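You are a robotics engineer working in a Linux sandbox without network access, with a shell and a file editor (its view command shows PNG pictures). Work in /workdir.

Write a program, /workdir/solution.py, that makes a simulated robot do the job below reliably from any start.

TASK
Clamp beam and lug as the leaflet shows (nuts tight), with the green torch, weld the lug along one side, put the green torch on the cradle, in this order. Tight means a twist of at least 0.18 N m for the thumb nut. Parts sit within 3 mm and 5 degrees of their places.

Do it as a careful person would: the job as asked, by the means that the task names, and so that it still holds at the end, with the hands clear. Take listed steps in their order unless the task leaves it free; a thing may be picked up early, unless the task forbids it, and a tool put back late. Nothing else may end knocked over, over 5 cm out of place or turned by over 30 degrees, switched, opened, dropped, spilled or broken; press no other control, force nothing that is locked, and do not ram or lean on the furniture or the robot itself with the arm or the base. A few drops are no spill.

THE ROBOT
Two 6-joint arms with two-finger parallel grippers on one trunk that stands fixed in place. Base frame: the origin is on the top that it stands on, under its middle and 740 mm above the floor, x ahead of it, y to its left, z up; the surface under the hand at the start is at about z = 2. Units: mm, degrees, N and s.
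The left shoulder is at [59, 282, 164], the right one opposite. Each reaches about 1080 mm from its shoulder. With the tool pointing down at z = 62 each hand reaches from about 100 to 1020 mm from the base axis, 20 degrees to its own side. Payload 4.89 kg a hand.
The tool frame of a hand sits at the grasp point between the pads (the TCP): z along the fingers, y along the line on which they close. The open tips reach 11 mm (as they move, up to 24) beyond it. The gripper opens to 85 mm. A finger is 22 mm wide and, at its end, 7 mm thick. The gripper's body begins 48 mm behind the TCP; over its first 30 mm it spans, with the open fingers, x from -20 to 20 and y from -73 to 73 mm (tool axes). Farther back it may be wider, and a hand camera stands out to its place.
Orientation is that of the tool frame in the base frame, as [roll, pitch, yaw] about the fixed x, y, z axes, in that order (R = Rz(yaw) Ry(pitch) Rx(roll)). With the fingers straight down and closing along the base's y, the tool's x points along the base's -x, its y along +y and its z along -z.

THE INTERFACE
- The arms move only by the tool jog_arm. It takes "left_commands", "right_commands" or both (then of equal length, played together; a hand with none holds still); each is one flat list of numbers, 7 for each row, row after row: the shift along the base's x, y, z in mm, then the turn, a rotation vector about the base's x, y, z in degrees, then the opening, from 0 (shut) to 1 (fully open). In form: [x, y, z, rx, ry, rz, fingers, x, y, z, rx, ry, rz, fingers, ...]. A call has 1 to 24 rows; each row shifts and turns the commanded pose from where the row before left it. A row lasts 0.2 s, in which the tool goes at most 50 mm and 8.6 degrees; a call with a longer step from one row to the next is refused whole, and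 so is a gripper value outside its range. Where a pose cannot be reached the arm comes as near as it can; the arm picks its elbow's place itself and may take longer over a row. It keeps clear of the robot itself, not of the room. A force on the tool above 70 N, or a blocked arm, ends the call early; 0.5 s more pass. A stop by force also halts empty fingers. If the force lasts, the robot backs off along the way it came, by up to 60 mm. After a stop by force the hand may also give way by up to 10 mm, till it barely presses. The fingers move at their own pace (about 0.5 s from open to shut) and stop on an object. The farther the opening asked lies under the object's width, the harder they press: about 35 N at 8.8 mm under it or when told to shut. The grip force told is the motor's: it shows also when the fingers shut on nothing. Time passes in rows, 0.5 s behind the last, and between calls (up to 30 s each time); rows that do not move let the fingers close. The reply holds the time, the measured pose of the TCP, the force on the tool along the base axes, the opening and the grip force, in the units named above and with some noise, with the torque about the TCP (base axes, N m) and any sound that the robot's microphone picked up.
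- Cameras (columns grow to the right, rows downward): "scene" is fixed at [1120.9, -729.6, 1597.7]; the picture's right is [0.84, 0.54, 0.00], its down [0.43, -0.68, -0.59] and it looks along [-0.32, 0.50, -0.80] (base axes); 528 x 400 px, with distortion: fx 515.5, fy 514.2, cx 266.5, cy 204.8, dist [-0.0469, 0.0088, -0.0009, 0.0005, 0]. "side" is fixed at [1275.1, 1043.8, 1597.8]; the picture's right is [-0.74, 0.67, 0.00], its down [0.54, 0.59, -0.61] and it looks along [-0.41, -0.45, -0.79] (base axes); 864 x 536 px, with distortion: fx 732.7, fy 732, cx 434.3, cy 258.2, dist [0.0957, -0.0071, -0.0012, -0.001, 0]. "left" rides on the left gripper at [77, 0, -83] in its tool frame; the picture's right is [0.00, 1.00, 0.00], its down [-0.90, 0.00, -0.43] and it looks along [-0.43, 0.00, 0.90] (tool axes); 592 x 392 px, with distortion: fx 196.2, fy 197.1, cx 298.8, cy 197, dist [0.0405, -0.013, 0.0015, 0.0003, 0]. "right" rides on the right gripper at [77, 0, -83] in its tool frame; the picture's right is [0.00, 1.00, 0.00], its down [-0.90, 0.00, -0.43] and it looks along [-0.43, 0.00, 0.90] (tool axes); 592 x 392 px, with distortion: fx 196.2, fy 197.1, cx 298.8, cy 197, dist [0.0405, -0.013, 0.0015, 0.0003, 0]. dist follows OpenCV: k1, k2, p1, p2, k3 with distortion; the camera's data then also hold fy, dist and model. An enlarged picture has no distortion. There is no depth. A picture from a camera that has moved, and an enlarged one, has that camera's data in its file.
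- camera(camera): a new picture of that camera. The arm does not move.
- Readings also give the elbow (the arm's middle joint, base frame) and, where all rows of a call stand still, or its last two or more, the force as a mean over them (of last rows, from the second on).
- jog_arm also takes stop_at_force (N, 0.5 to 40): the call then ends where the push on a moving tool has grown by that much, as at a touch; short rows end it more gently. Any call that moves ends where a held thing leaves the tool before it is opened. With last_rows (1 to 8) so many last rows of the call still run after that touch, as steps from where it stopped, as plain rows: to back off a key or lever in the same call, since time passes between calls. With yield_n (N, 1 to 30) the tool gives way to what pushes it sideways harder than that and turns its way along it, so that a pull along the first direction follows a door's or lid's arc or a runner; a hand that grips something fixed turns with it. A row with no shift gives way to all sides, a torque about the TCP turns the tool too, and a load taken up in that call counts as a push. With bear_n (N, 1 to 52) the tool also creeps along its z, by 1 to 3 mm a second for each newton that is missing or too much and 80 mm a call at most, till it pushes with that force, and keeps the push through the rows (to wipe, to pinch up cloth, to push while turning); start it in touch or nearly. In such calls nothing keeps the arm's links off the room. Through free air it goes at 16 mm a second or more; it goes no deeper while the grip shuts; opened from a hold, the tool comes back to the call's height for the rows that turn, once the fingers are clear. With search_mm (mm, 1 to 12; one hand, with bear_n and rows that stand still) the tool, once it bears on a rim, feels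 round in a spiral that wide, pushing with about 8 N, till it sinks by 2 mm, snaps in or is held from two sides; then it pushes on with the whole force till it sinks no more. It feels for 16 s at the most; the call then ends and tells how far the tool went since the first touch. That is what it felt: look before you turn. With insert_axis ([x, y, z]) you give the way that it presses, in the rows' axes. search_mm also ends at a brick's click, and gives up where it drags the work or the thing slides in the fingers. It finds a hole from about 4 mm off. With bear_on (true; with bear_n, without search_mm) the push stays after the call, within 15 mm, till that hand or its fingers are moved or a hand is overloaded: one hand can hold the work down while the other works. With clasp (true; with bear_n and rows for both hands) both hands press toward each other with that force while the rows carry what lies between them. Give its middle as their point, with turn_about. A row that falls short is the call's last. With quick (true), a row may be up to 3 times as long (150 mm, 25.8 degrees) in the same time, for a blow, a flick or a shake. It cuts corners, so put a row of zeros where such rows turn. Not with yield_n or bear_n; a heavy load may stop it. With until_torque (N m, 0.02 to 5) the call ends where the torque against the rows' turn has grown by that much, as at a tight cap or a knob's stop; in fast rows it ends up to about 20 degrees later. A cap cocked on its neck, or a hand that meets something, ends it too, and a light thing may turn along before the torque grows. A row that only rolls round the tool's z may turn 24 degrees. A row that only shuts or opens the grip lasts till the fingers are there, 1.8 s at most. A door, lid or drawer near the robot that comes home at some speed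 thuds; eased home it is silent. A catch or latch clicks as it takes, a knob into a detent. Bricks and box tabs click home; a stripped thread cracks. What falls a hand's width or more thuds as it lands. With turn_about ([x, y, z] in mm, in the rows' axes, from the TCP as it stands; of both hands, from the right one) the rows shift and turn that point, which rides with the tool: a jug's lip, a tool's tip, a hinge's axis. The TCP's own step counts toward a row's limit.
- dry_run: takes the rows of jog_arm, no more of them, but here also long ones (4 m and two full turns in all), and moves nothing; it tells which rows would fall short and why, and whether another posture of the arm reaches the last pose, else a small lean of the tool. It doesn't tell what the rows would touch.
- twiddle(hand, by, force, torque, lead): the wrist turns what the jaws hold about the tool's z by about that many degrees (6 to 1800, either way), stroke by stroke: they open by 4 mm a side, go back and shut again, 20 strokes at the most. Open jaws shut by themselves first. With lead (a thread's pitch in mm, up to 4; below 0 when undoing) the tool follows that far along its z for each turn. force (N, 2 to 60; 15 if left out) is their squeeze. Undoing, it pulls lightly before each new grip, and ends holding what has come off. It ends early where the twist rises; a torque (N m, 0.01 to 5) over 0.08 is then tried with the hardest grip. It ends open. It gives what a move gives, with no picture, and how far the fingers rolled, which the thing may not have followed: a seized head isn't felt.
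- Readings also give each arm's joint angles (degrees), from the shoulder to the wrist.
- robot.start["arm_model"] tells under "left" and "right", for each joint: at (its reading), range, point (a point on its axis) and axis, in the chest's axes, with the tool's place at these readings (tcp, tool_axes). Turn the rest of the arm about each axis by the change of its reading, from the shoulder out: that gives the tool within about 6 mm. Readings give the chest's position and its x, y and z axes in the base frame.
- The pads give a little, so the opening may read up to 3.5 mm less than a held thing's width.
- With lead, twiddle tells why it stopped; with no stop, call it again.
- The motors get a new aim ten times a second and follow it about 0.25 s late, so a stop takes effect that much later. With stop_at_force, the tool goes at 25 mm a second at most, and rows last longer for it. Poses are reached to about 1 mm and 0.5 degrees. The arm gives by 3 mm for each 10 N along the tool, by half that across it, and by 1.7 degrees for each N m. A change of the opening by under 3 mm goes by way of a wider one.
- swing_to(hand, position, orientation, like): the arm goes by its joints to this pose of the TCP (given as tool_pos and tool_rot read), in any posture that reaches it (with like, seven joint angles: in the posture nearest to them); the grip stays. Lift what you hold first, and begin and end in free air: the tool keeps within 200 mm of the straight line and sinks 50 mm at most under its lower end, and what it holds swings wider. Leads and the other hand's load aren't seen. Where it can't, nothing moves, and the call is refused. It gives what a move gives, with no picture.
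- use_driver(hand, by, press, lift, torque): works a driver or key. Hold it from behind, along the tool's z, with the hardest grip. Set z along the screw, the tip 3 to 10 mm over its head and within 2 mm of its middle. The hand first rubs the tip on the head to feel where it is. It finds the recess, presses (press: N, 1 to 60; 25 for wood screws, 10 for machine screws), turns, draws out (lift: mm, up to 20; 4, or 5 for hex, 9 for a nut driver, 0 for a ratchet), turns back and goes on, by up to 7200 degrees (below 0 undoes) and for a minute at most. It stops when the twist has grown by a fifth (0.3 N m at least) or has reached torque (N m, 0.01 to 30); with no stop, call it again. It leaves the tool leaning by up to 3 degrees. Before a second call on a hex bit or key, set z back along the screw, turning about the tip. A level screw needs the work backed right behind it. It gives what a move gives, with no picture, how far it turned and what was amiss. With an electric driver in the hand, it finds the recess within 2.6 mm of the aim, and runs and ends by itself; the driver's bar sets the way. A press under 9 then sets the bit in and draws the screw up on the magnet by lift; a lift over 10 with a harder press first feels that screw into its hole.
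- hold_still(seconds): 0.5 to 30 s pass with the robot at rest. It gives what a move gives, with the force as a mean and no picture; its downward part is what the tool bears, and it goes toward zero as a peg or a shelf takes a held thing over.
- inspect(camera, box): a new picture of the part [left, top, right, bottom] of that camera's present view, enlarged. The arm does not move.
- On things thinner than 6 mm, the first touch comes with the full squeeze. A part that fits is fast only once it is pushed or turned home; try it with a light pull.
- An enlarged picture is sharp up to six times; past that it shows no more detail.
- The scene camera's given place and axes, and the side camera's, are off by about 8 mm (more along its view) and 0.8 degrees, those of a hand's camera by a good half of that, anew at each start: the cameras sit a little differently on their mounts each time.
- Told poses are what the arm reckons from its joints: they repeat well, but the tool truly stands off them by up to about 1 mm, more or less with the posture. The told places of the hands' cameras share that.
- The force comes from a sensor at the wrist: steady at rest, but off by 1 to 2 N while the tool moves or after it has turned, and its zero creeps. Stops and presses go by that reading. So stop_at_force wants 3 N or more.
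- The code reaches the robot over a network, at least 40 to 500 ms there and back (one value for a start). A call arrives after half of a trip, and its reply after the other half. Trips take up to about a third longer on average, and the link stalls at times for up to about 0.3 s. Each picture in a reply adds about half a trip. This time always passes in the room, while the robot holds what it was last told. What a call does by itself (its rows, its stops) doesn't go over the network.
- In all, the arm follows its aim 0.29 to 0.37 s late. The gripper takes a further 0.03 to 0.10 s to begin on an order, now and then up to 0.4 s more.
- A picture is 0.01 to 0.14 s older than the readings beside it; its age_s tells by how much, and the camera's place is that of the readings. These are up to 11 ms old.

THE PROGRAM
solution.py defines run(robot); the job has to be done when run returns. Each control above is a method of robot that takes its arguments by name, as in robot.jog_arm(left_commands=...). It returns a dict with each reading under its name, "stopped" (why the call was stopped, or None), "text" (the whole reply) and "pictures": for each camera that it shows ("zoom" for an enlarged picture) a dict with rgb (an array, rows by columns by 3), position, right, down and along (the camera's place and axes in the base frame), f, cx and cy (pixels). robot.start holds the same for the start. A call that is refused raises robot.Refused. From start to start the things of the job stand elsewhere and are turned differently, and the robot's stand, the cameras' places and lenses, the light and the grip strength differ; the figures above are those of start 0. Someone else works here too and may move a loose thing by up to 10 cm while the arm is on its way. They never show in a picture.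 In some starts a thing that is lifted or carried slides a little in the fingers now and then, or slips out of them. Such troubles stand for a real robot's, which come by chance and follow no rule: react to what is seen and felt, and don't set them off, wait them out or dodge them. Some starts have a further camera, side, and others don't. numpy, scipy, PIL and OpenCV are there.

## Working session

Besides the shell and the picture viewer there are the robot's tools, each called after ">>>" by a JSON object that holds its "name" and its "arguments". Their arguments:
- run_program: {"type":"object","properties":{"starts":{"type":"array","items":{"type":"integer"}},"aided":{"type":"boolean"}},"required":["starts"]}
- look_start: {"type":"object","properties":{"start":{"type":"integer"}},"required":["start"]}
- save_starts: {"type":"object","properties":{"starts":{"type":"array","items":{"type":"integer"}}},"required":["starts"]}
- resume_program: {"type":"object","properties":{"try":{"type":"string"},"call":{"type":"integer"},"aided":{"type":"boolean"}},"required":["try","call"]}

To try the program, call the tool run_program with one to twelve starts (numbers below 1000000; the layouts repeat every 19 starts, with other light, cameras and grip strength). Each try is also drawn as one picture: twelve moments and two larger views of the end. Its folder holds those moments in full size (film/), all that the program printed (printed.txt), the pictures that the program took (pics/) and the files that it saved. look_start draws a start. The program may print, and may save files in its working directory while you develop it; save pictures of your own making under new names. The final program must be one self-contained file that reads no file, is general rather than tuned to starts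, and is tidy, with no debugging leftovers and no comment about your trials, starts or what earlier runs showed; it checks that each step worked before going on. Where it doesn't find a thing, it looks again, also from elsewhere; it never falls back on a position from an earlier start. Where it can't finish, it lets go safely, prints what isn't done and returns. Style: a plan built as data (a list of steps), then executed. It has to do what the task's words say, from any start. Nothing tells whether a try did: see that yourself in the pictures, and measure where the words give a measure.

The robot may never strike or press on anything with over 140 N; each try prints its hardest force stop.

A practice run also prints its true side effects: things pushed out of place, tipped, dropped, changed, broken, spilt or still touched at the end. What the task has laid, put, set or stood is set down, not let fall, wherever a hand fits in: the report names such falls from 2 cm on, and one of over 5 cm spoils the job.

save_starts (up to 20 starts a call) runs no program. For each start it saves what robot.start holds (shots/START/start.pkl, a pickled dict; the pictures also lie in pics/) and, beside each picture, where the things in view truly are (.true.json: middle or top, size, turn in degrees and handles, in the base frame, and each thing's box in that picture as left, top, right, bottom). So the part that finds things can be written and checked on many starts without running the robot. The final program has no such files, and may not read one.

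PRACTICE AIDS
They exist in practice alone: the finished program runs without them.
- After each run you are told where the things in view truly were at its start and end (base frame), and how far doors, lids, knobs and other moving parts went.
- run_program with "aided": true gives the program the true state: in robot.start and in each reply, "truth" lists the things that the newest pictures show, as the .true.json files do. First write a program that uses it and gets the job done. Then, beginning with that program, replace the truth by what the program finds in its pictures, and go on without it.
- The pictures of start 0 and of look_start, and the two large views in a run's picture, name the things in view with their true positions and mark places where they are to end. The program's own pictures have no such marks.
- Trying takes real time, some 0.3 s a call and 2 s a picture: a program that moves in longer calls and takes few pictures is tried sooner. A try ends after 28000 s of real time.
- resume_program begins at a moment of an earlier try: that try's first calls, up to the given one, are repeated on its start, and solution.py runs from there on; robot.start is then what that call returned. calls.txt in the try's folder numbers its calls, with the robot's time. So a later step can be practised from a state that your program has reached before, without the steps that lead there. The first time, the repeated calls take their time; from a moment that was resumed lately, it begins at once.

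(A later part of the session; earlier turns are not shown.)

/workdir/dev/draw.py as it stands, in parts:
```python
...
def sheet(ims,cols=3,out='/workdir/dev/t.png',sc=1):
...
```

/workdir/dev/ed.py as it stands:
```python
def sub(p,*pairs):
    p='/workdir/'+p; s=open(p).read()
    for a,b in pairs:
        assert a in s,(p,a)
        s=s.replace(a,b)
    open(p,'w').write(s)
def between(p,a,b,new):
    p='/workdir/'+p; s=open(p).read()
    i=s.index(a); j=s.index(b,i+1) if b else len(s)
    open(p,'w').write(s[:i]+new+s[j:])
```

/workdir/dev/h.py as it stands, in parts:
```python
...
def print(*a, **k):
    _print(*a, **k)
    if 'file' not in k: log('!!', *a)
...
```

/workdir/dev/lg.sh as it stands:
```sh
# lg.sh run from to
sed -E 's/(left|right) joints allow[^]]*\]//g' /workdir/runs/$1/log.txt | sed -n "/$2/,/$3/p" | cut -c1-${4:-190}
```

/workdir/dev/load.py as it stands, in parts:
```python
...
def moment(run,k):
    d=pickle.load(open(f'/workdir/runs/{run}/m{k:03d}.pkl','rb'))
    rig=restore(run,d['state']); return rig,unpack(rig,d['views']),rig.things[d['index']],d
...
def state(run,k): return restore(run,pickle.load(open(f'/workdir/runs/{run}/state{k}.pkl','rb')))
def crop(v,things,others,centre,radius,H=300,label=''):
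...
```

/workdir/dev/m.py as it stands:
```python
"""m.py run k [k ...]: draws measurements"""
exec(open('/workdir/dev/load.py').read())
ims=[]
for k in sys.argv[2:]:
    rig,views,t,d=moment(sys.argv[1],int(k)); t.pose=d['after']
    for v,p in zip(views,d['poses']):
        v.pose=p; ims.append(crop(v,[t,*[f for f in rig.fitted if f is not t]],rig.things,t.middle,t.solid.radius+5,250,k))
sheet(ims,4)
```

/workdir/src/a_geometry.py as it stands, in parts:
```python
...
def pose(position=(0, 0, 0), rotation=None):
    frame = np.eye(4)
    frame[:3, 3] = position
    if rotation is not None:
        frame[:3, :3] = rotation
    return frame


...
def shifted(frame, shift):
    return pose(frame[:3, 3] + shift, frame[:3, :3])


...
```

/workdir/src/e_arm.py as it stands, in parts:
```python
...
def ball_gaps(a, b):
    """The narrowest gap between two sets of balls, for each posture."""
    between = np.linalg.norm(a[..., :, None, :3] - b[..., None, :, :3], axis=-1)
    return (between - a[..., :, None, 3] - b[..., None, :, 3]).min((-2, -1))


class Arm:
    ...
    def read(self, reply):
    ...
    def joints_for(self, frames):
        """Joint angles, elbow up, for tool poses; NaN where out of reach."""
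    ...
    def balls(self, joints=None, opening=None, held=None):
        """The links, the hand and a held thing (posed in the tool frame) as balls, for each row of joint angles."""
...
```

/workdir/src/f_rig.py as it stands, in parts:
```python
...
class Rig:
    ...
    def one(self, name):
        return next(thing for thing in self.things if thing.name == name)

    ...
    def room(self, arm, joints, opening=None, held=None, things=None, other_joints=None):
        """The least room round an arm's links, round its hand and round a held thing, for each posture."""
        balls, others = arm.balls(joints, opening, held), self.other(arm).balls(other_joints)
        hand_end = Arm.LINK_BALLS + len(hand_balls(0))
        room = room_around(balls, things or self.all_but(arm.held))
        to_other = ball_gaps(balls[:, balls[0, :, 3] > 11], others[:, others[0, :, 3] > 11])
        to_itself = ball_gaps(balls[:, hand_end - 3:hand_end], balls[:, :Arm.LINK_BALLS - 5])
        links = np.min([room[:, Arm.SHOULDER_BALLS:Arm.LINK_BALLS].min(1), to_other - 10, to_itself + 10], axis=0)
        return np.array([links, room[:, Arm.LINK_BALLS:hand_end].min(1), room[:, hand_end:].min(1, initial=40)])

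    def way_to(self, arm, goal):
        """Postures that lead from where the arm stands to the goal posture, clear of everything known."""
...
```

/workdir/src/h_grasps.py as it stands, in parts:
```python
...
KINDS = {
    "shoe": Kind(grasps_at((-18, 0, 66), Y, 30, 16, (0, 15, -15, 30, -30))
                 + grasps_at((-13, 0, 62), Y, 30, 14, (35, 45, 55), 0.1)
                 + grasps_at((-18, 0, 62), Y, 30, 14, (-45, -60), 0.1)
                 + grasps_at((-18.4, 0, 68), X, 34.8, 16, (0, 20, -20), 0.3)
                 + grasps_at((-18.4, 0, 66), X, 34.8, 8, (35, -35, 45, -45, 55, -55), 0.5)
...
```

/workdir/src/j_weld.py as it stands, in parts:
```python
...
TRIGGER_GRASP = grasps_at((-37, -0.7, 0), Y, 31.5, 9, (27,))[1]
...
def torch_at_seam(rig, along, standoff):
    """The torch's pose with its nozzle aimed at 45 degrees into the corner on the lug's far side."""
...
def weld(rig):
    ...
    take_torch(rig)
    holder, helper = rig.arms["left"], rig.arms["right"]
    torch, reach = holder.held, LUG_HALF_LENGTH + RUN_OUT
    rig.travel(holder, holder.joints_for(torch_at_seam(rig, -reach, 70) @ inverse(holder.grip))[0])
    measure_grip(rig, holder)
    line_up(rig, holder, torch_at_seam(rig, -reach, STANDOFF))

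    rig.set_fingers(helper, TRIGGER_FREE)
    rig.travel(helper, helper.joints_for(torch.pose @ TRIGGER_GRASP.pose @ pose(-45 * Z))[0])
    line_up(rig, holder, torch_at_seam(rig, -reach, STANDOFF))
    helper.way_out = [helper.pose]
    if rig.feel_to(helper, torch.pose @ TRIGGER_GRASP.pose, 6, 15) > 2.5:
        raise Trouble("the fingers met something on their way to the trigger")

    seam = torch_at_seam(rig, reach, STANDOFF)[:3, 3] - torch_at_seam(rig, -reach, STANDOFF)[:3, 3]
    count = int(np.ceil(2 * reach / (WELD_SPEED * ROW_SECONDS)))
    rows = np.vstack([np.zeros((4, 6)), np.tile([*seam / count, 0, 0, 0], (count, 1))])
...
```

```bash
cd /workdir && cat > /tmp/c.py <<'E'
exec(open('/workdir/dev/load.py').read())
import re,collections
out=pickle.load(open('runs/010_start4/guard.pkl','rb'))
rig=state('009_start6',9); L,R=rig.arms['left'],rig.arms['right']
names=['sh']*2+['up']*12+['el']*3+['fo']*10+['w1']*3+['w2']*3+['w3']*2+['fi']*62+['bo']*4+['br','ca','ca']
def near(jl,jr,n=3,o=42):
    A,B=L.balls(jl,o)[0],R.balls(jr,o)[0]
    D=np.linalg.norm(A[:,None,:3]-B[None,:,:3],axis=2)-A[:,None,3]-B[None,:,3]
    best={}
    for i,j in zip(*np.unravel_index(np.argsort(D,axis=None)[:400],D.shape)):
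        best.setdefault((names[i],names[j]),(round(D[i,j]),int(i),int(j)))
    return list(best.items())[:n]
free=collections.Counter(); hit=collections.defaultdict(list)
for jl,jr,t in out:
    m=re.search(r'row (\d+)',t)
    if not m: free[tuple(sorted(near(jl[-1],jr[-1])[0][0]))]+=1; continue
    k=int(m.group(1))-1
    n=near(jl[k],jr[k]); hit[tuple(sorted(n[0][0]))].append(n[0][1])
for k in sorted(set(free)|set(hit)): print(k,free[k],hit[k])
torch=rig.one('torch'); T=torch_at_seam(rig,-33,12.5)
jl=L.joints_for(T@KINDS['torch'].grasps[0].pose)[0]; g=T@TRIGGER_GRASP.pose@pose(-45*Z)
print(near(jl,R.joints_for(g)[0],5)); g[:3,3]=(611.6,270.5,259);print(near(jl,R.joints_for(g)[0],5))
rig,_,_,_=moment('009_start0',10); L,R=rig.arms['left'],rig.arms['right']; print(L.joints,R.joints); print(near(L.joints,R.joints))
E
python /tmp/c.py; grep -h "PLAN" runs/009_start0/log.txt
```

```text
('bo', 'bo') 2 [(6, 100, 98)]
('bo', 'ca') 22 []
('bo', 'fi') 32 [(-2, 99, 82), (6, 100, 57)]
('bo', 'w2') 4 [(5, 31, 98), (5, 30, 99), (-2, 31, 99), (-1, 30, 100)]
('bo', 'w3') 7 [(6, 33, 98), (6, 33, 98), (9, 33, 98), (8, 33, 97), (-1, 34, 97), (-2, 33, 100), (-1, 33, 97)]
('ca', 'ca') 4 []
('ca', 'fi') 38 []
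('ca', 'w2') 4 []
('ca', 'w3') 19 []
('el', 'w3') 0 [(-2, 16, 33)]
('fi', 'fi') 28 [(5, 57, 50), (-1, 63, 81)]
('fi', 'w2') 0 [(16, 32, 62), (5, 31, 56), (-2, 32, 56), (0, 32, 58), (-1, 31, 57), (-3, 32, 58), (5, 32, 57)]
('fi', 'w3') 2 [(5, 33, 58), (7, 33, 90), (2, 33, 64), (-1, 33, 57), (5, 33, 51), (5, 33, 89), (5, 33, 62), (-1, 33, 82), (0, 33, 58), (0, 34, 89), (0, 33, 58), (5, 33, 57), (8, 33, 62), (-1, 33, 89), (-1, 34, 64), (-1, 34, 64), (0, 33, 56), (12, 33, 56), (10, 33, 57), (-2, 33, 57), (4, 33, 64)]
('w2', 'w3') 5 []
('w3', 'w3') 8 []
[(('el', 'w2'), (14, 16, 31)), (('up', 'w2'), (23, 13, 31)), (('el', 'w3'), (37, 16, 33)), (('fo', 'w3'), (42, 20, 33)), (('up', 'w3'), (45, 13, 33))]
[(('el', 'w2'), (20, 16, 31)), (('up', 'w2'), (29, 13, 31)), (('el', 'w3'), (42, 16, 33)), (('ca', 'fi'), (42, 102, 59)), (('ca', 'bo'), (44, 103, 97))]
[  2.35 -34.   101.02  77.21  90.36   2.02] [ 57.37  44.11  68.88 100.68 133.43 -72.69]
[(('fi', 'w2'), (71, 84, 31)), (('fi', 'w3'), (76, 40, 33)), (('fi', 'w1'), (86, 84, 29))]
 PLAN shoe [377.  31.  30.] left w30 STOP to [523.1 116.6  77.8] h137.8 t90.0 cost 6.6 (0.0 0.0) lean 0 0 40s
 PLAN shoe [490. 150.  72.] right w30  to [490.  349.9  42. ] h-90.0 t0.0 cost 2.2 (1.1 1.0) lean 45 45 2s
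 PLAN shoe [489. 150.  72.] right w30  to [490.  349.9  42. ] h-90.0 t0.0 cost 2.3 (1.1 1.0) lean 45 45 2s
 PLAN shoe [490. 151.  72.] right w30  to [490.  349.9  42. ] h-90.0 t0.0 cost 2.3 (1.1 1.0) lean 45 45 2s
```

```bash
cd /workdir && python - <<'E'
exec(open('/workdir/dev/ed.py').read())
sub('src/f_rig.py',("""        to_other = ball_gaps(balls[:, balls[0, :, 3] > 11], others[:, others[0, :, 3] > 11])
""","""        outermost = np.flatnonzero((others[0, :, 3] > 10) | (others[0, :, 3] < 2))
        to_other = ball_gaps(balls[:, [*outermost, *range(hand_end, balls.shape[1], 12)]], others[:, outermost])
"""),("to_other - 10","to_other - 20"))
sub('src/h_grasps.py',("(-33,)","(-29,)"))
sub('src/j_weld.py',("helper.joints_for(torch.pose @ TRIGGER_GRASP.pose @ pose(-45 * Z))","helper.joints_for(shifted(torch.pose @ TRIGGER_GRASP.pose, 50 * Z))"))
E
cat > /tmp/c.py <<'E'
exec(open('/workdir/dev/load.py').read())
rig,_,torch,_=moment('009_start6',57); L,R=rig.arms['left'],rig.arms['right']; R.opening=54
for off in (0,-50,-50):
  for t in rig.things:
    if t.name!='leaflet': t.pose=shifted(t.pose,off*Y)
  for al in (-33,33):
    torch.pose=torch_at_seam(rig,al,12.5); L.pose=torch.pose@KINDS['torch'].grasps[0].pose; L.joints=L.joints_for(L.pose)[0]
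    g=torch.pose@TRIGGER_GRASP.pose; j=R.joints_for([g,shifted(g,25*Z),shifted(g,50*Z)])
    A,B=L.balls(),R.balls(j); t0=time.time()
    w=rig.way_to(R,j[-1])
    print(torch.pose[:3,3],ball_gaps(A[:,:35],B),ball_gaps(A[:,35:],B),len(w),time.time()-t0,rig.room(R,w)[:2,-12:].round().tolist())
E
python /tmp/c.py; python dev/build.py dev/h.py "ATTEMPTS=1; RESUME=('009_start6',9)"
```

```text
[598.2  282.62 195.99] [46.69 41.66 41.39] [21.71 16.39 18.46] 92 0.1551837921142578 [[15.0, 11.0, 8.0, 6.0, 4.0, 2.0, 1.0, 2.0, 4.0, 4.0, 1.0, -2.0], [40.0, 40.0, 40.0, 40.0, 40.0, 40.0, 40.0, 40.0, 37.0, 33.0, 30.0, 30.0]]
[598.25 216.62 195.99] [70.22 66.43 59.11] [21.71 16.39 18.46] 105 0.13295292854309082 [[20.0, 17.0, 14.0, 13.0, 12.0, 12.0, 13.0, 11.0, 10.0, 10.0, 4.0, -2.0], [40.0, 40.0, 40.0, 40.0, 40.0, 40.0, 40.0, 40.0, 40.0, 39.0, 34.0, 30.0]]
[598.2  232.62 195.99] [64.54 60.95 55.11] [21.71 16.39 18.46] 107 0.13223576545715332 [[19.0, 16.0, 13.0, 11.0, 11.0, 11.0, 12.0, 10.0, 10.0, 10.0, 4.0, -2.0], [40.0, 40.0, 40.0, 40.0, 40.0, 40.0, 40.0, 40.0, 40.0, 39.0, 34.0, 30.0]]
[598.25 166.62 195.99] [82.86 75.22 70.84] [21.71 16.39 18.46] 98 0.13969135284423828 [[25.0, 22.0, 18.0, 16.0, 15.0, 15.0, 15.0, 13.0, 11.0, 11.0, 5.0, -2.0], [40.0, 40.0, 40.0, 40.0, 40.0, 40.0, 40.0, 40.0, 40.0, 39.0, 34.0, 30.0]]
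[598.2  182.62 195.99] [80.65 72.29 67.18] [21.71 16.39 18.46] 100 0.1732921600341797 [[24.0, 20.0, 17.0, 15.0, 14.0, 14.0, 14.0, 12.0, 11.0, 11.0, 5.0, -2.0], [40.0, 40.0, 40.0, 40.0, 40.0, 40.0, 40.0, 40.0, 40.0, 39.0, 34.0, 30.0]]
[598.25 116.62 195.99] [90.09 85.08 83.28] [21.71 16.39 18.46] 68 0.10864424705505371 [[10.0, 7.0, 6.0, 5.0, 6.0, 7.0, 6.0, 5.0, 5.0, 7.0, 3.0, -2.0], [40.0, 40.0, 40.0, 40.0, 40.0, 40.0, 40.0, 40.0, 40.0, 39.0, 33.0, 30.0]]
1717 lines
```

>>> {"name": "resume_program", "arguments": {"try": "009_start6", "call": 394}}

```text
start 6: the program ran to its end; ended at 954 s after 103 calls; force stops 0; side effects: lw card was pushed out of place; lw torch is still touched; picture: runs/011_start6/film.png
truly, at the start (base frame, mm): beam shoe middle [687.0, -134.0, 59.0], turned 136.0 degrees; forked strap middle [544.0, -111.0, 47.0], turned -168.0 degrees; beam shoe middle [680.0, 28.0, 59.0], turned -150.0 degrees; forked strap middle [403.0, 1.0, 24.0], turned 84.0 degrees; narrow beam middle [641.0, 244.0, 40.0], turned 94.0 degrees; lifting lug middle [390.0, 510.0, 49.0], turned 90.0 degrees; thumb nut middle [563.0, 451.0, 9.0], turned 12.0 degrees; thumb nut middle [660.0, 481.0, 9.0], turned -175.0 degrees; green torch middle [553.0, 582.0, 63.0], turned 115.0 degrees; cradle top [553.0, 582.0, 69.0], turned 115.0 degrees; leaflet middle [196.0, -66.0, 133.0], turned 95.0 degrees; green torch trigger middle [551.0, 602.0, 85.0], slid to -0.0 (shut 0.0, open 5.0)
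truly, at the end (base frame, mm): beam shoe middle [490.0, 356.0, 89.0], turned 90.0 degrees; forked strap middle [490.0, 330.0, 151.0], turned 90.0 degrees; beam shoe middle [490.0, 144.0, 89.0], turned -90.0 degrees; forked strap middle [490.0, 171.0, 151.0], turned -91.0 degrees; narrow beam middle [489.0, 250.0, 92.0], turned 90.0 degrees; lifting lug middle [491.0, 250.0, 173.0], turned -90.0 degrees; thumb nut middle [490.0, 130.0, 149.0], turned -28.0 degrees; thumb nut middle [490.0, 370.0, 149.0], turned -97.0 degrees; green torch middle [552.0, 583.0, 90.0], turned 115.0 degrees; cradle top [553.0, 582.0, 69.0], turned 115.0 degrees; green torch trigger middle [551.0, 603.0, 112.0], slid to -0.0 (shut 0.0, open 5.0); green torch lead middle [621.0, 747.0, 28.0]; bench welder switch middle [296.0, 782.0, 188.0], turned to 90.0 degrees (shut 0.0, open 90.0); leaflet middle [196.0, -66.0, 133.0], turned 95.0 degrees
truly, parts that move: green torch trigger slides from 0 (shut) to 5 (open) mm: -0 at the start, -0 to 5 on the way, -0 at the end; bench welder switch turns from 0 (shut) to 90 (open) degrees: 90 at the start, 90 to 90 on the way, 90 at the end
put the torch on its cradle: the torch does not keep its place in the fingers
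Not done: put the torch on its cradle; leave the card and the leaflet where they stood
Traceback (most recent call last):
  File "solution.py", line 1709, in run
    try: _run(Spy(robot))
         ~~~~^^^^^^^^^^^^
  File "solution.py", line 1592, in run
    free_hands(rig)
    ~~~~~~~~~~^^^^^
  File "solution.py", line 1567, in free_hands
    lower(rig, arm, arm.held_from, KINDS[arm.held.name].lead_in)
    ~~~~~^^^^^^^^^^^^^^^^^^^^^^^^^^^^^^^^^^^^^^^^^^^^^^^^^^^^^^^
  File "solution.py", line 1375, in lower
    line_up(rig, arm, shifted(hover, aside))
    ~~~~~~~^^^^^^^^^^^^^^^^^^^^^^^^^^^^^^^^^
  File "solution.py", line 1366, in line_up
    raise Trouble(f"the {arm.held.name} does not keep its place in the fingers")
<run_path>.Trouble: the torch does not keep its place in the fingers
```

```bash
cd /workdir && sh dev/lg.sh 011_start6 " M4 " " M10 " 230 | grep -v measure/; python dev/m.py 011_start6 6 9; cat > /tmp/c.py <<'E'
exec(open('/workdir/dev/load.py').read())
ims=[]
rig,views,t,d=moment('011_start6',6)
for v,p in zip(views,d['poses']):
    v.pose=p; ims.append(crop(v,[],[],np.array([500,250,150.]),50,300))
rig,views,t,d=moment('011_start6',9); t.pose=d['after']
for v,p in zip(views,d['poses']):
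    v.pose=p; ims.append(crop(v,[t,rig.one('cradle')],rig.things,t.middle,100,300))
sheet(ims,3)
E
python /tmp/c.py
```

```text
 M4 torch True [639.6 281.9 238.1] h-179.9 t0.5 moved [ 0.92 -0.23  0.72] [-0.02  0.06  0.11] sc 0.72/363 ri 0.54/352 si 0.69/349
  422 852.5s line_up/move l [691.0 282.7 204.6] e[-0.3 -0.4 1.0] F[0.2 0.3 -3.6] T[0.03 -0.23 0.02] o30.0 g31.8
 M5 torch True [598.  282.8 196.1] h179.8 t0.4 moved [ 0.04  0.39 -0.57] [ 0.42 -0.03 -0.11] sc 0.66/360 ri 0.49/328 si 0.71/358
  427 857.0s weld/set_fingers r [319.2 -277.1 448.5] e[0.1 0.1 -0.1] F[0.8 0.6 -0.2] T[-0.1 0.11 -0.01] o54.0 g0.1
  428 861.7s weld/travel r [627.6 283.4 259.6] e[-0.5 0.1 -0.1] F[0.0 0.8 -0.2] T[-0.14 0.0 -0.05] o54.0 g0.0
  429 863.1s line_up/move l [691.0 282.8 203.4] e[-0.2 -0.2 -0.4] F[0.1 -0.2 -4.1] T[0.08 -0.19 -0.01] o30.0 g32.2
 M6 torch True [597.8 282.6 195.7] h180.0 t0.4 moved [-0.19 -0.08  0.19] [-0.31 -0.06  0.08] sc 0.69/355 si 0.62/352
  433 870.6s weld/feel_to r [628.3 282.7 208.9] e[0.4 -0.7 -0.3] F[0.7 0.2 0.2] T[-0.03 0.09 -0.02] o54.0 g0.0
  434 876.2s carry_out/weld l [691.1 263.3 203.8] e[-0.1 0.2 0.1] F[-0.6 0.4 -5.5] T[0.15 -0.21 0.06] o30.0 g31.6 r [627.7 263.7 209.2] e[-0.3 0.2 0.0] F[0.7 0.0 1.2] T[-0.11 0.0 -0.03] o31.2 g18.7 heard: click
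  435 881.2s carry_out/weld l [691.3 240.0 203.5] e[0.1 -0.1 -0.2] F[-1.6 0.5 -5.3] T[0.05 -0.12 0.11] o30.0 g31.6 r [628.0 240.4 208.7] e[0.1 -0.0 -0.5] F[2.2 1.0 0.8] T[-0.13 -0.03 0.0] o31.2 g19.2
  436 886.3s carry_out/weld l [691.3 216.9 204.1] e[0.1 -0.1 0.4] F[-0.1 0.6 -5.6] T[0.06 -0.36 0.11] o30.0 g31.6 r [628.2 217.2 209.1] e[0.2 -0.1 -0.0] F[0.0 0.6 1.1] T[-0.1 0.11 -0.04] o31.2 g19.1
  437 887.5s weld/set_fingers r [628.3 217.1 209.0] e[0.3 -0.2 -0.1] F[0.7 0.4 0.2] T[-0.06 0.1 -0.02] o54.0 g0.0
  438 890.4s weld/withdraw r [627.9 283.0 259.2] e[0.0 0.0 -0.9] F[1.0 -0.7 0.2] T[0.1 0.13 0.03] o54.0 g0.0
 M7 torch True [592.1 216.5 195.3] h-179.9 t1.9 moved [-6.07 -0.87 -1.71] [-0.17 -1.93  0.34] sc 0.68/270 si 0.64/338
  442 898.2s park/travel r [319.6 -277.1 449.1] e[0.7 -0.1 0.5] F[0.4 -0.3 0.1] T[0.07 0.06 0.02] o54.0 g0.1
  443 900.9s weld/move l [738.5 216.7 241.9] e[0.0 -0.3 -0.6] F[-0.7 0.5 -4.0] T[0.04 -0.27 0.07] o30.0 g31.2
STEP 10 put the torch on its cradle (call 443, 129s)
  444 905.3s lower/travel l [615.6 612.2 144.2] e[-0.6 0.1 0.3] F[0.4 0.1 -4.5] T[0.13 -0.22 0.01] o30.0 g31.8
 M8 torch True [525.1 569.8 137.7] h-155.2 t0.7 moved [-0.4  -0.06 -0.54] [ 0.05  0.05 -0.21] sc 0.71/227 ri 0.00/0 si 0.61/367
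  449 910.4s line_up/move l [616.3 612.5 119.7] e[-0.3 -0.0 0.3] F[0.0 0.3 -3.8] T[0.15 -0.33 0.02] o30.0 g31.6
 M9 torch True [525.3 571.1 112.7] h-153.9 t1.0 moved [-0.37  1.08 -0.95] [-0.26  0.52  1.18] ri 0.00/0 si 0.65/354
  453 914.4s line_up/move l [617.4 609.9 120.8] e[-0.3 0.4 -0.7] F[0.4 1.0 -4.4] T[0.04 -0.22 0.05] o30.0 g31.9
 M10 torch True [526.1 569.  113.7] h-156.1 t0.7 moved [ 0.26 -1.12  0.9 ] [ 0.22 -0.73 -1.19] sc 0.73/201 ri 0.00/0 si 0.64/355
```

View /workdir/dev/t.png

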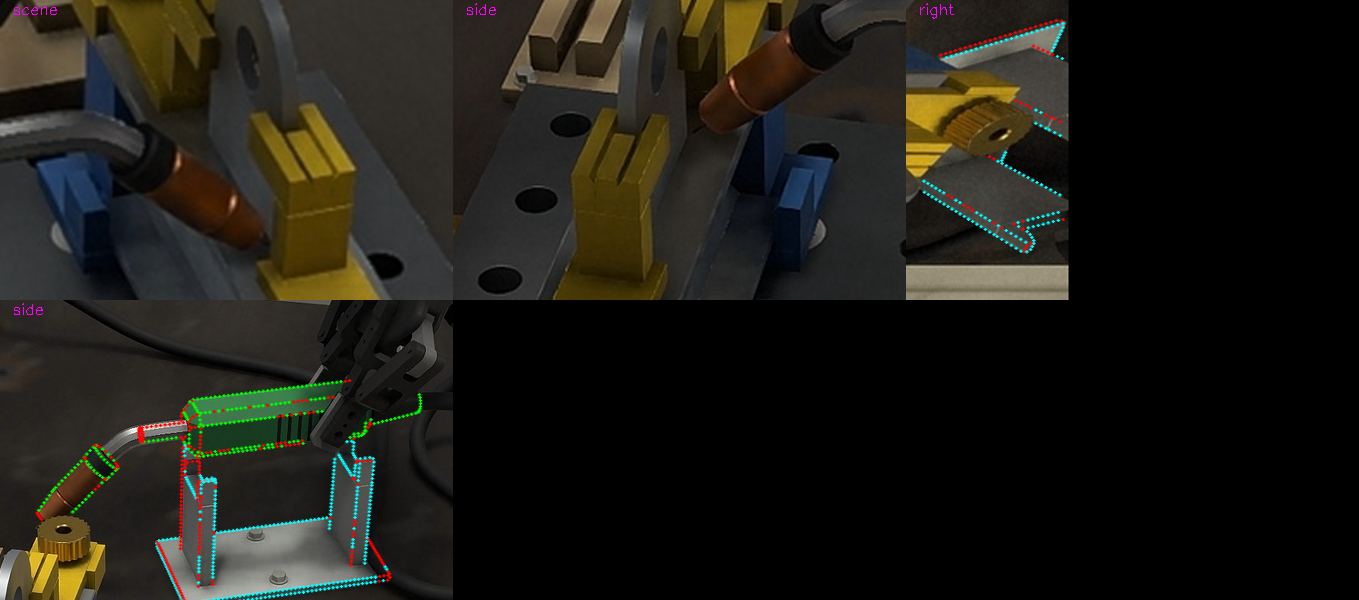

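```bash
cd /workdir && wc -l src/*.py dev/*.py && cat src/a_geometry.py src/b_models.py
```

```text
   189 src/a_geometry.py
    64 src/b_models.py
   209 src/c_vision.py
   149 src/d_search.py
   127 src/e_arm.py
   187 src/f_rig.py
   138 src/g_survey.py
   207 src/h_grasps.py
   161 src/i_handling.py
   101 src/j_weld.py
    60 src/k_plan.py
     8 dev/build.py
    23 dev/cal.py
    28 dev/draw.py
     3 dev/dv.py
    10 dev/ed.py
   119 dev/h.py
    21 dev/kin.py
    44 dev/lib0.py
    70 dev/load.py
     8 dev/m.py
    60 dev/mod1.py
    31 dev/mod2.py
    18 dev/mont.py
    35 dev/pfit.py
     8 dev/show.py
    10 dev/sum.py
    11 dev/tile.py
    30 dev/x1.py
    26 dev/x2.py
  2155 total
import itertools
from dataclasses import dataclass, field

import cv2
import numpy as np
from scipy import fft, ndimage
from scipy.spatial import ConvexHull
from scipy.spatial.transform import Rotation

# ---------------------------------------------------------------- poses (mm, degrees)

X, Y, Z = np.eye(3)


class Trouble(Exception):
    """A step did not work out."""


def unit(v):
    v = np.asarray(v, float)
    return v / np.maximum(np.linalg.norm(v, axis=-1, keepdims=True), 1e-12)


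def spin(rotvec):
    return Rotation.from_rotvec(np.asarray(rotvec, float), degrees=True).as_matrix()


def spin_of(matrix):
    return Rotation.from_matrix(matrix).as_rotvec(degrees=True)


def pose(position=(0, 0, 0), rotation=None):
    frame = np.eye(4)
    frame[:3, 3] = position
    if rotation is not None:
        frame[:3, :3] = rotation
    return frame


def inverse(frame):
    return pose(-frame[:3, :3].T @ frame[:3, 3], frame[:3, :3].T)


def apply(frame, points):
    return np.asarray(points, float) @ frame[:3, :3].T + frame[:3, 3]


def shifted(frame, shift):
    return pose(frame[:3, 3] + shift, frame[:3, :3])


def gap(a, b):
    """Distance and angle between two poses."""
    return np.linalg.norm(a[:3, 3] - b[:3, 3]), np.linalg.norm(spin_of(a[:3, :3] @ b[:3, :3].T))


def blend(a, b, share):
    turn = spin(share * spin_of(b[:3, :3] @ a[:3, :3].T))
    return pose(a[:3, 3] + share * (b[:3, 3] - a[:3, 3]), turn @ a[:3, :3])


def angle_between(a, b):
    return np.degrees(np.arccos(np.clip(unit(a) @ unit(b), -1, 1)))


def heading(frame):
    return np.degrees(np.arctan2(frame[1, 0], frame[0, 0]))


def wrap(angle):
    return (angle + 180) % 360 - 180


# ---------------------------------------------------------------- solids


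def box(x0, x1, y0, y1, z0, z1):
    return np.array(list(itertools.product((x0, x1), (y0, y1), (z0, z1))), float)


def prism(x0, x1, section):
    return np.array([(x, y, z) for x in (x0, x1) for y, z in section], float)


def both_sides(piece):
    return [piece, piece * [1, -1, 1]]


def circle(centre, radius, axis=Z, count=24):
    a = unit(np.cross(axis, Y if abs(axis[1]) < 0.9 else X))
    turn = (np.arange(count)[:, None] + 0.5) * 2 * np.pi / count
    return np.asarray(centre, float) + radius * (np.cos(turn) * a + np.sin(turn) * np.cross(axis, a))


def turned(origin, profile, axis=Z):
    """A round piece from (place along the axis, radius) pairs."""
    return np.vstack([circle(np.add(origin, at * axis), radius, axis) for at, radius in profile])


class Solid:
    """A union of convex pieces, with sample points along the edges that a camera can see.

    rims are further circles drawn on its faces, as (centre, radius, normal of the face).
    """

    def __init__(self, pieces, rims=(), spacing=2.5):
        self.pieces = pieces
        self.corners = np.vstack(pieces)
        self.middle = (self.corners.min(0) + self.corners.max(0)) / 2
        self.radius = np.linalg.norm(self.corners - self.middle, axis=1).max()
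        self.lows = np.array([piece.min(0) for piece in pieces])
        self.highs = np.array([piece.max(0) for piece in pieces])
        hulls = [ConvexHull(piece) for piece in pieces]
        planes = [h.equations[np.unique(h.equations.round(4) + 0.0, axis=0, return_index=True)[1]] for h in hulls]
        self.first_plane = np.cumsum([0] + [len(p) for p in planes[:-1]])
        self.planes = np.vstack(planes)
        samples = np.array([s for hull in hulls for s in self._edge_samples(hull, spacing)])
        samples = list(samples[self._is_crease(samples)])
        for centre, radius, normal in rims:
            for point in circle(centre, radius, normal, 16):
                samples.append([point, unit(np.cross(normal, point - centre)), normal, normal])
        self.points, self.tangents, self.face_a, self.face_b = np.array(samples, float).transpose(1, 0, 2)
        bend = np.sum(self.face_a * self.face_b, axis=1)
        self.rounded = (bend > 0.9) & (bend < 0.99999)

    @staticmethod
    def _edge_samples(hull, spacing):
        for face, neighbours in enumerate(hull.neighbors):
            for k, other in enumerate(neighbours):
                normals = hull.equations[[face, other], :3]
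                if other < face or normals[0] @ normals[1] > 0.9999:
                    continue
                a, b = hull.points[np.delete(hull.simplices[face], k)]
                count = max(1, int(round(np.linalg.norm(b - a) / spacing)))
                for share in (np.arange(count) + 0.5) / count:
                    yield [a + share * (b - a), unit(b - a), *normals]

    def _is_crease(self, samples):
        """False for edges that are buried in, or flush with, another piece."""
        points, tangents, normals = samples[:, 0], samples[:, 1], samples[:, 2]
        filled = 0
        for turn in (np.arange(16) + 0.25) * np.pi / 8:
            around = np.cos(turn) * normals + np.sin(turn) * np.cross(tangents, normals)
            filled = filled + (self.distance(points + 0.2 * around) < 0)
        rounded = np.sum(normals * samples[:, 3], axis=1) > 0.9
        return (filled < 15) & ((filled != 8) | rounded)

    def distance(self, points):
        """How far the points are from the solid at the least; below zero inside it."""
        heights = np.maximum.reduceat(points @ self.planes[:, :3].T + self.planes[:, 3], self.first_plane, axis=1)
        beyond = np.maximum(self.lows - points[:, None], points[:, None] - self.highs)
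        from_boxes = np.linalg.norm(np.maximum(beyond, 0), axis=2) + np.minimum(beyond.max(2), 0)
        return np.maximum(heights, from_boxes).min(1)

    def hides(self, eye, points, grown=-0.15):
        """Which of the points lie behind the solid, seen from the eye."""
        height = self.planes[:, :3] @ eye + self.planes[:, 3] - grown
        slope = (points - eye) @ self.planes[:, :3].T
        slope[np.abs(slope) < 1e-9] = 1e-9
        crossing = -height / slope
        enters = np.maximum.reduceat(np.where(slope < 0, crossing, 0), self.first_plane, axis=1)
        leaves = np.minimum.reduceat(np.where(slope > 0, crossing, 1), self.first_plane, axis=1)
        return (np.maximum(enters, 0) < np.minimum(leaves, 1)).any(1)


@dataclass(eq=False)
class Thing:
    name: str
    solid: Solid
    pose: np.ndarray

    @property
    def middle(self):
        return apply(self.pose, self.solid.middle)

    def at(self, frame):
        return Thing(self.name, self.solid, frame)


def room_around(balls, things, horizon=40):
    """How far each ball is from the bench and from the things, up to the horizon."""
    flat = balls.reshape(-1, 4)
    room = np.minimum(flat[:, 2] - flat[:, 3], horizon)
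    for thing in things:
        local = apply(inverse(thing.pose), flat[:, :3])
        beyond = np.maximum(thing.solid.lows.min(0) - local, local - thing.solid.highs.max(0)).max(1)
        near = np.flatnonzero(beyond - flat[:, 3] < room)
        room[near] = np.minimum(room[near], thing.solid.distance(local[near]) - flat[near, 3])
    return room.reshape(balls.shape[:-1])


# ---------------------------------------------------------------- the things of the job, each in its own frame

PLATE_TOP = 42
SHOE_FLOOR, POST_TOP, STUD_TOP, STUD_X, PIN_LENGTH = 10, 90, 105, -20, 11
STRAP_THICKNESS, FORK_TOP = 8, 48
NUT_HEIGHT, THREAD_PITCH = 17, 1.25
LUG_HALF_LENGTH, LUG_HALF_THICKNESS = 32, 3
NOZZLE_WAY = unit([1, 0, -1])
NOZZLE_END = 40 * X + 78 * NOZZLE_WAY
TORCH_IN_CRADLE = pose([64.5, 0, 85])
LUG_IN_HOLDER = pose([0, 0, 8])


def octagon(width, height, corner):
    return [(a * y, b * z) for a in (-1, 1) for b in (-1, 1)
            for y, z in ((width, height - corner), (width - corner, height))]


def sign(depth, width, height, lean):
    """A flat foot and a face that leans back from its front edge, in strips so that their boxes hug it."""
    levels = np.linspace(0, 1, int(height / 14))
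    face = [np.array([(depth / 2 - lean * share - back, side * width / 2, height * share)
                      for share in (low, high) for back in (0, 1) for side in (-1, 1)])
            for low, high in zip(levels, levels[1:])]
    return Solid([box(-depth / 2, depth / 2 - 0.5, -width / 2, width / 2, 0, 0.8), *face], spacing=8)


PLATE_HOLES = [(x, y, PLATE_TOP) for x in range(-150, 151, 50) for y in (-75, -25, 25, 75)]
PLATE = Solid([box(-175, 175, -100, 100, 0, PLATE_TOP)],
              [(hole, 8, Z) for hole in PLATE_HOLES]
              + [((x, y, PLATE_TOP + 0.2), 13.1, Z) for x in (-100, 100) for y in (-25, 25)], spacing=6)
SHOE = Solid([box(-35.8, 24, -34, 34, 0, SHOE_FLOOR),
              np.vstack([box(-35.8, -1, -15, 15, 9, POST_TOP - 2), box(-35.8, -3, -15, 15, 9, POST_TOP)]),
              *both_sides(prism(-0.6, 24, [(23.7, 9), (34, 9), (34, 30), (25.7, 30), (23.7, 28)])),
              *both_sides(turned(25 * Y, [(1, 7.8), (1.5 - PIN_LENGTH, 7.8), (-PIN_LENGTH, 6.3)])),
              turned(STUD_X * X, [(POST_TOP - 1, 4), (STUD_TOP - 1, 4), (STUD_TOP, 3)])], spacing=3)
BEAM = Solid([box(-100, 100, -23, 23, 0, 5), box(-100, 100, -23, 23, 75, 80), box(-100, 100, -1.9, 1.9, 1, 79)],
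             spacing=4)
STRAP = Solid([box(-16, 73, -15.5, 15.5, 0, STRAP_THICKNESS), *both_sides(box(-14, 14, 15.5, 20.5, -10, 8)),
               box(61, 73, -11, 11, 7, 35), box(61, 85, -3.6, 3.6, 34, FORK_TOP),
               *both_sides(prism(61, 98, [(3.5, 34), (11, 34), (11, FORK_TOP), (5.5, FORK_TOP), (3.5, 46)]))],
              [(STRAP_THICKNESS * Z, 4.45, Z), (0 * Z, 4.45, -Z)])
NUT = Solid([turned(0 * Z, [(4, 14.2), (NUT_HEIGHT, 14.2)]), turned(0 * Z, [(0, 8), (5, 8)])],
            [(NUT_HEIGHT * Z, 4.8, Z), (0 * Z, 4.8, -Z)] * 2, spacing=3)
LUG = Solid([np.vstack([box(-32, 32, -3, 3, 0, 1)] + [(32 * np.cos(a), y, 50 + 32 * np.sin(a))
                                                      for a in np.linspace(0, np.pi, 17) for y in (-3, 3)])],
            [((0, 3 * side, 53), 11.1, side * Y) for side in (-1, 1)])
HOLDER = Solid([box(-45, 45, -25, 25, 0, 8), *both_sides(box(-30, 30, 5.6, 16, 7, 26))])
BOARD = Solid([box(-110, 110, -90, 90, 0, 14), box(-87, -63, -50, 54, 1, 28), box(-22, 2, -50, 54, 1, 28)],
              [((x, y, 14), 8.5, Z) for x in (40, 90) for y in (-45, 35)], spacing=5)
TORCH = Solid([np.vstack([prism(-120, -6, octagon(15.1, 16.1, 6)), prism(-126, 0, octagon(9.5, 10.1, 3.8))]),
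               turned(0 * X, [(-1, 4.6), (30, 4.6)], X), turned(0 * X, [(-125, 12.1), (-161, 7.8)], X),
               turned(40 * X, [(18.7, 10.5), (28.4, 10.5)], NOZZLE_WAY),
               turned(40 * X, [(28, 9.8), (59, 9.8), (77.6, 7)], NOZZLE_WAY),
               box(-52.4, -22.4, -21.5, -14, -8, 8)], spacing=3)
CRADLE = Solid([box(-72.5, 72.5, -40, 40, 0, 4)]
               + [piece for x in (-59.5, 49.5) for piece in (
                   box(x, x + 10, -24, 24, 1, 69),
                   *both_sides(prism(x, x + 10, [(16, 68), (24, 68), (24, 87), (20.2, 87), (16, 79)])))], spacing=3)
LEAFLET = sign(193, 420, 265, 146)
CARD = sign(117, 270, 169, 93)
WELDER = Solid([box(-158, 158, -95, 95, 16, 278)], spacing=8)
```

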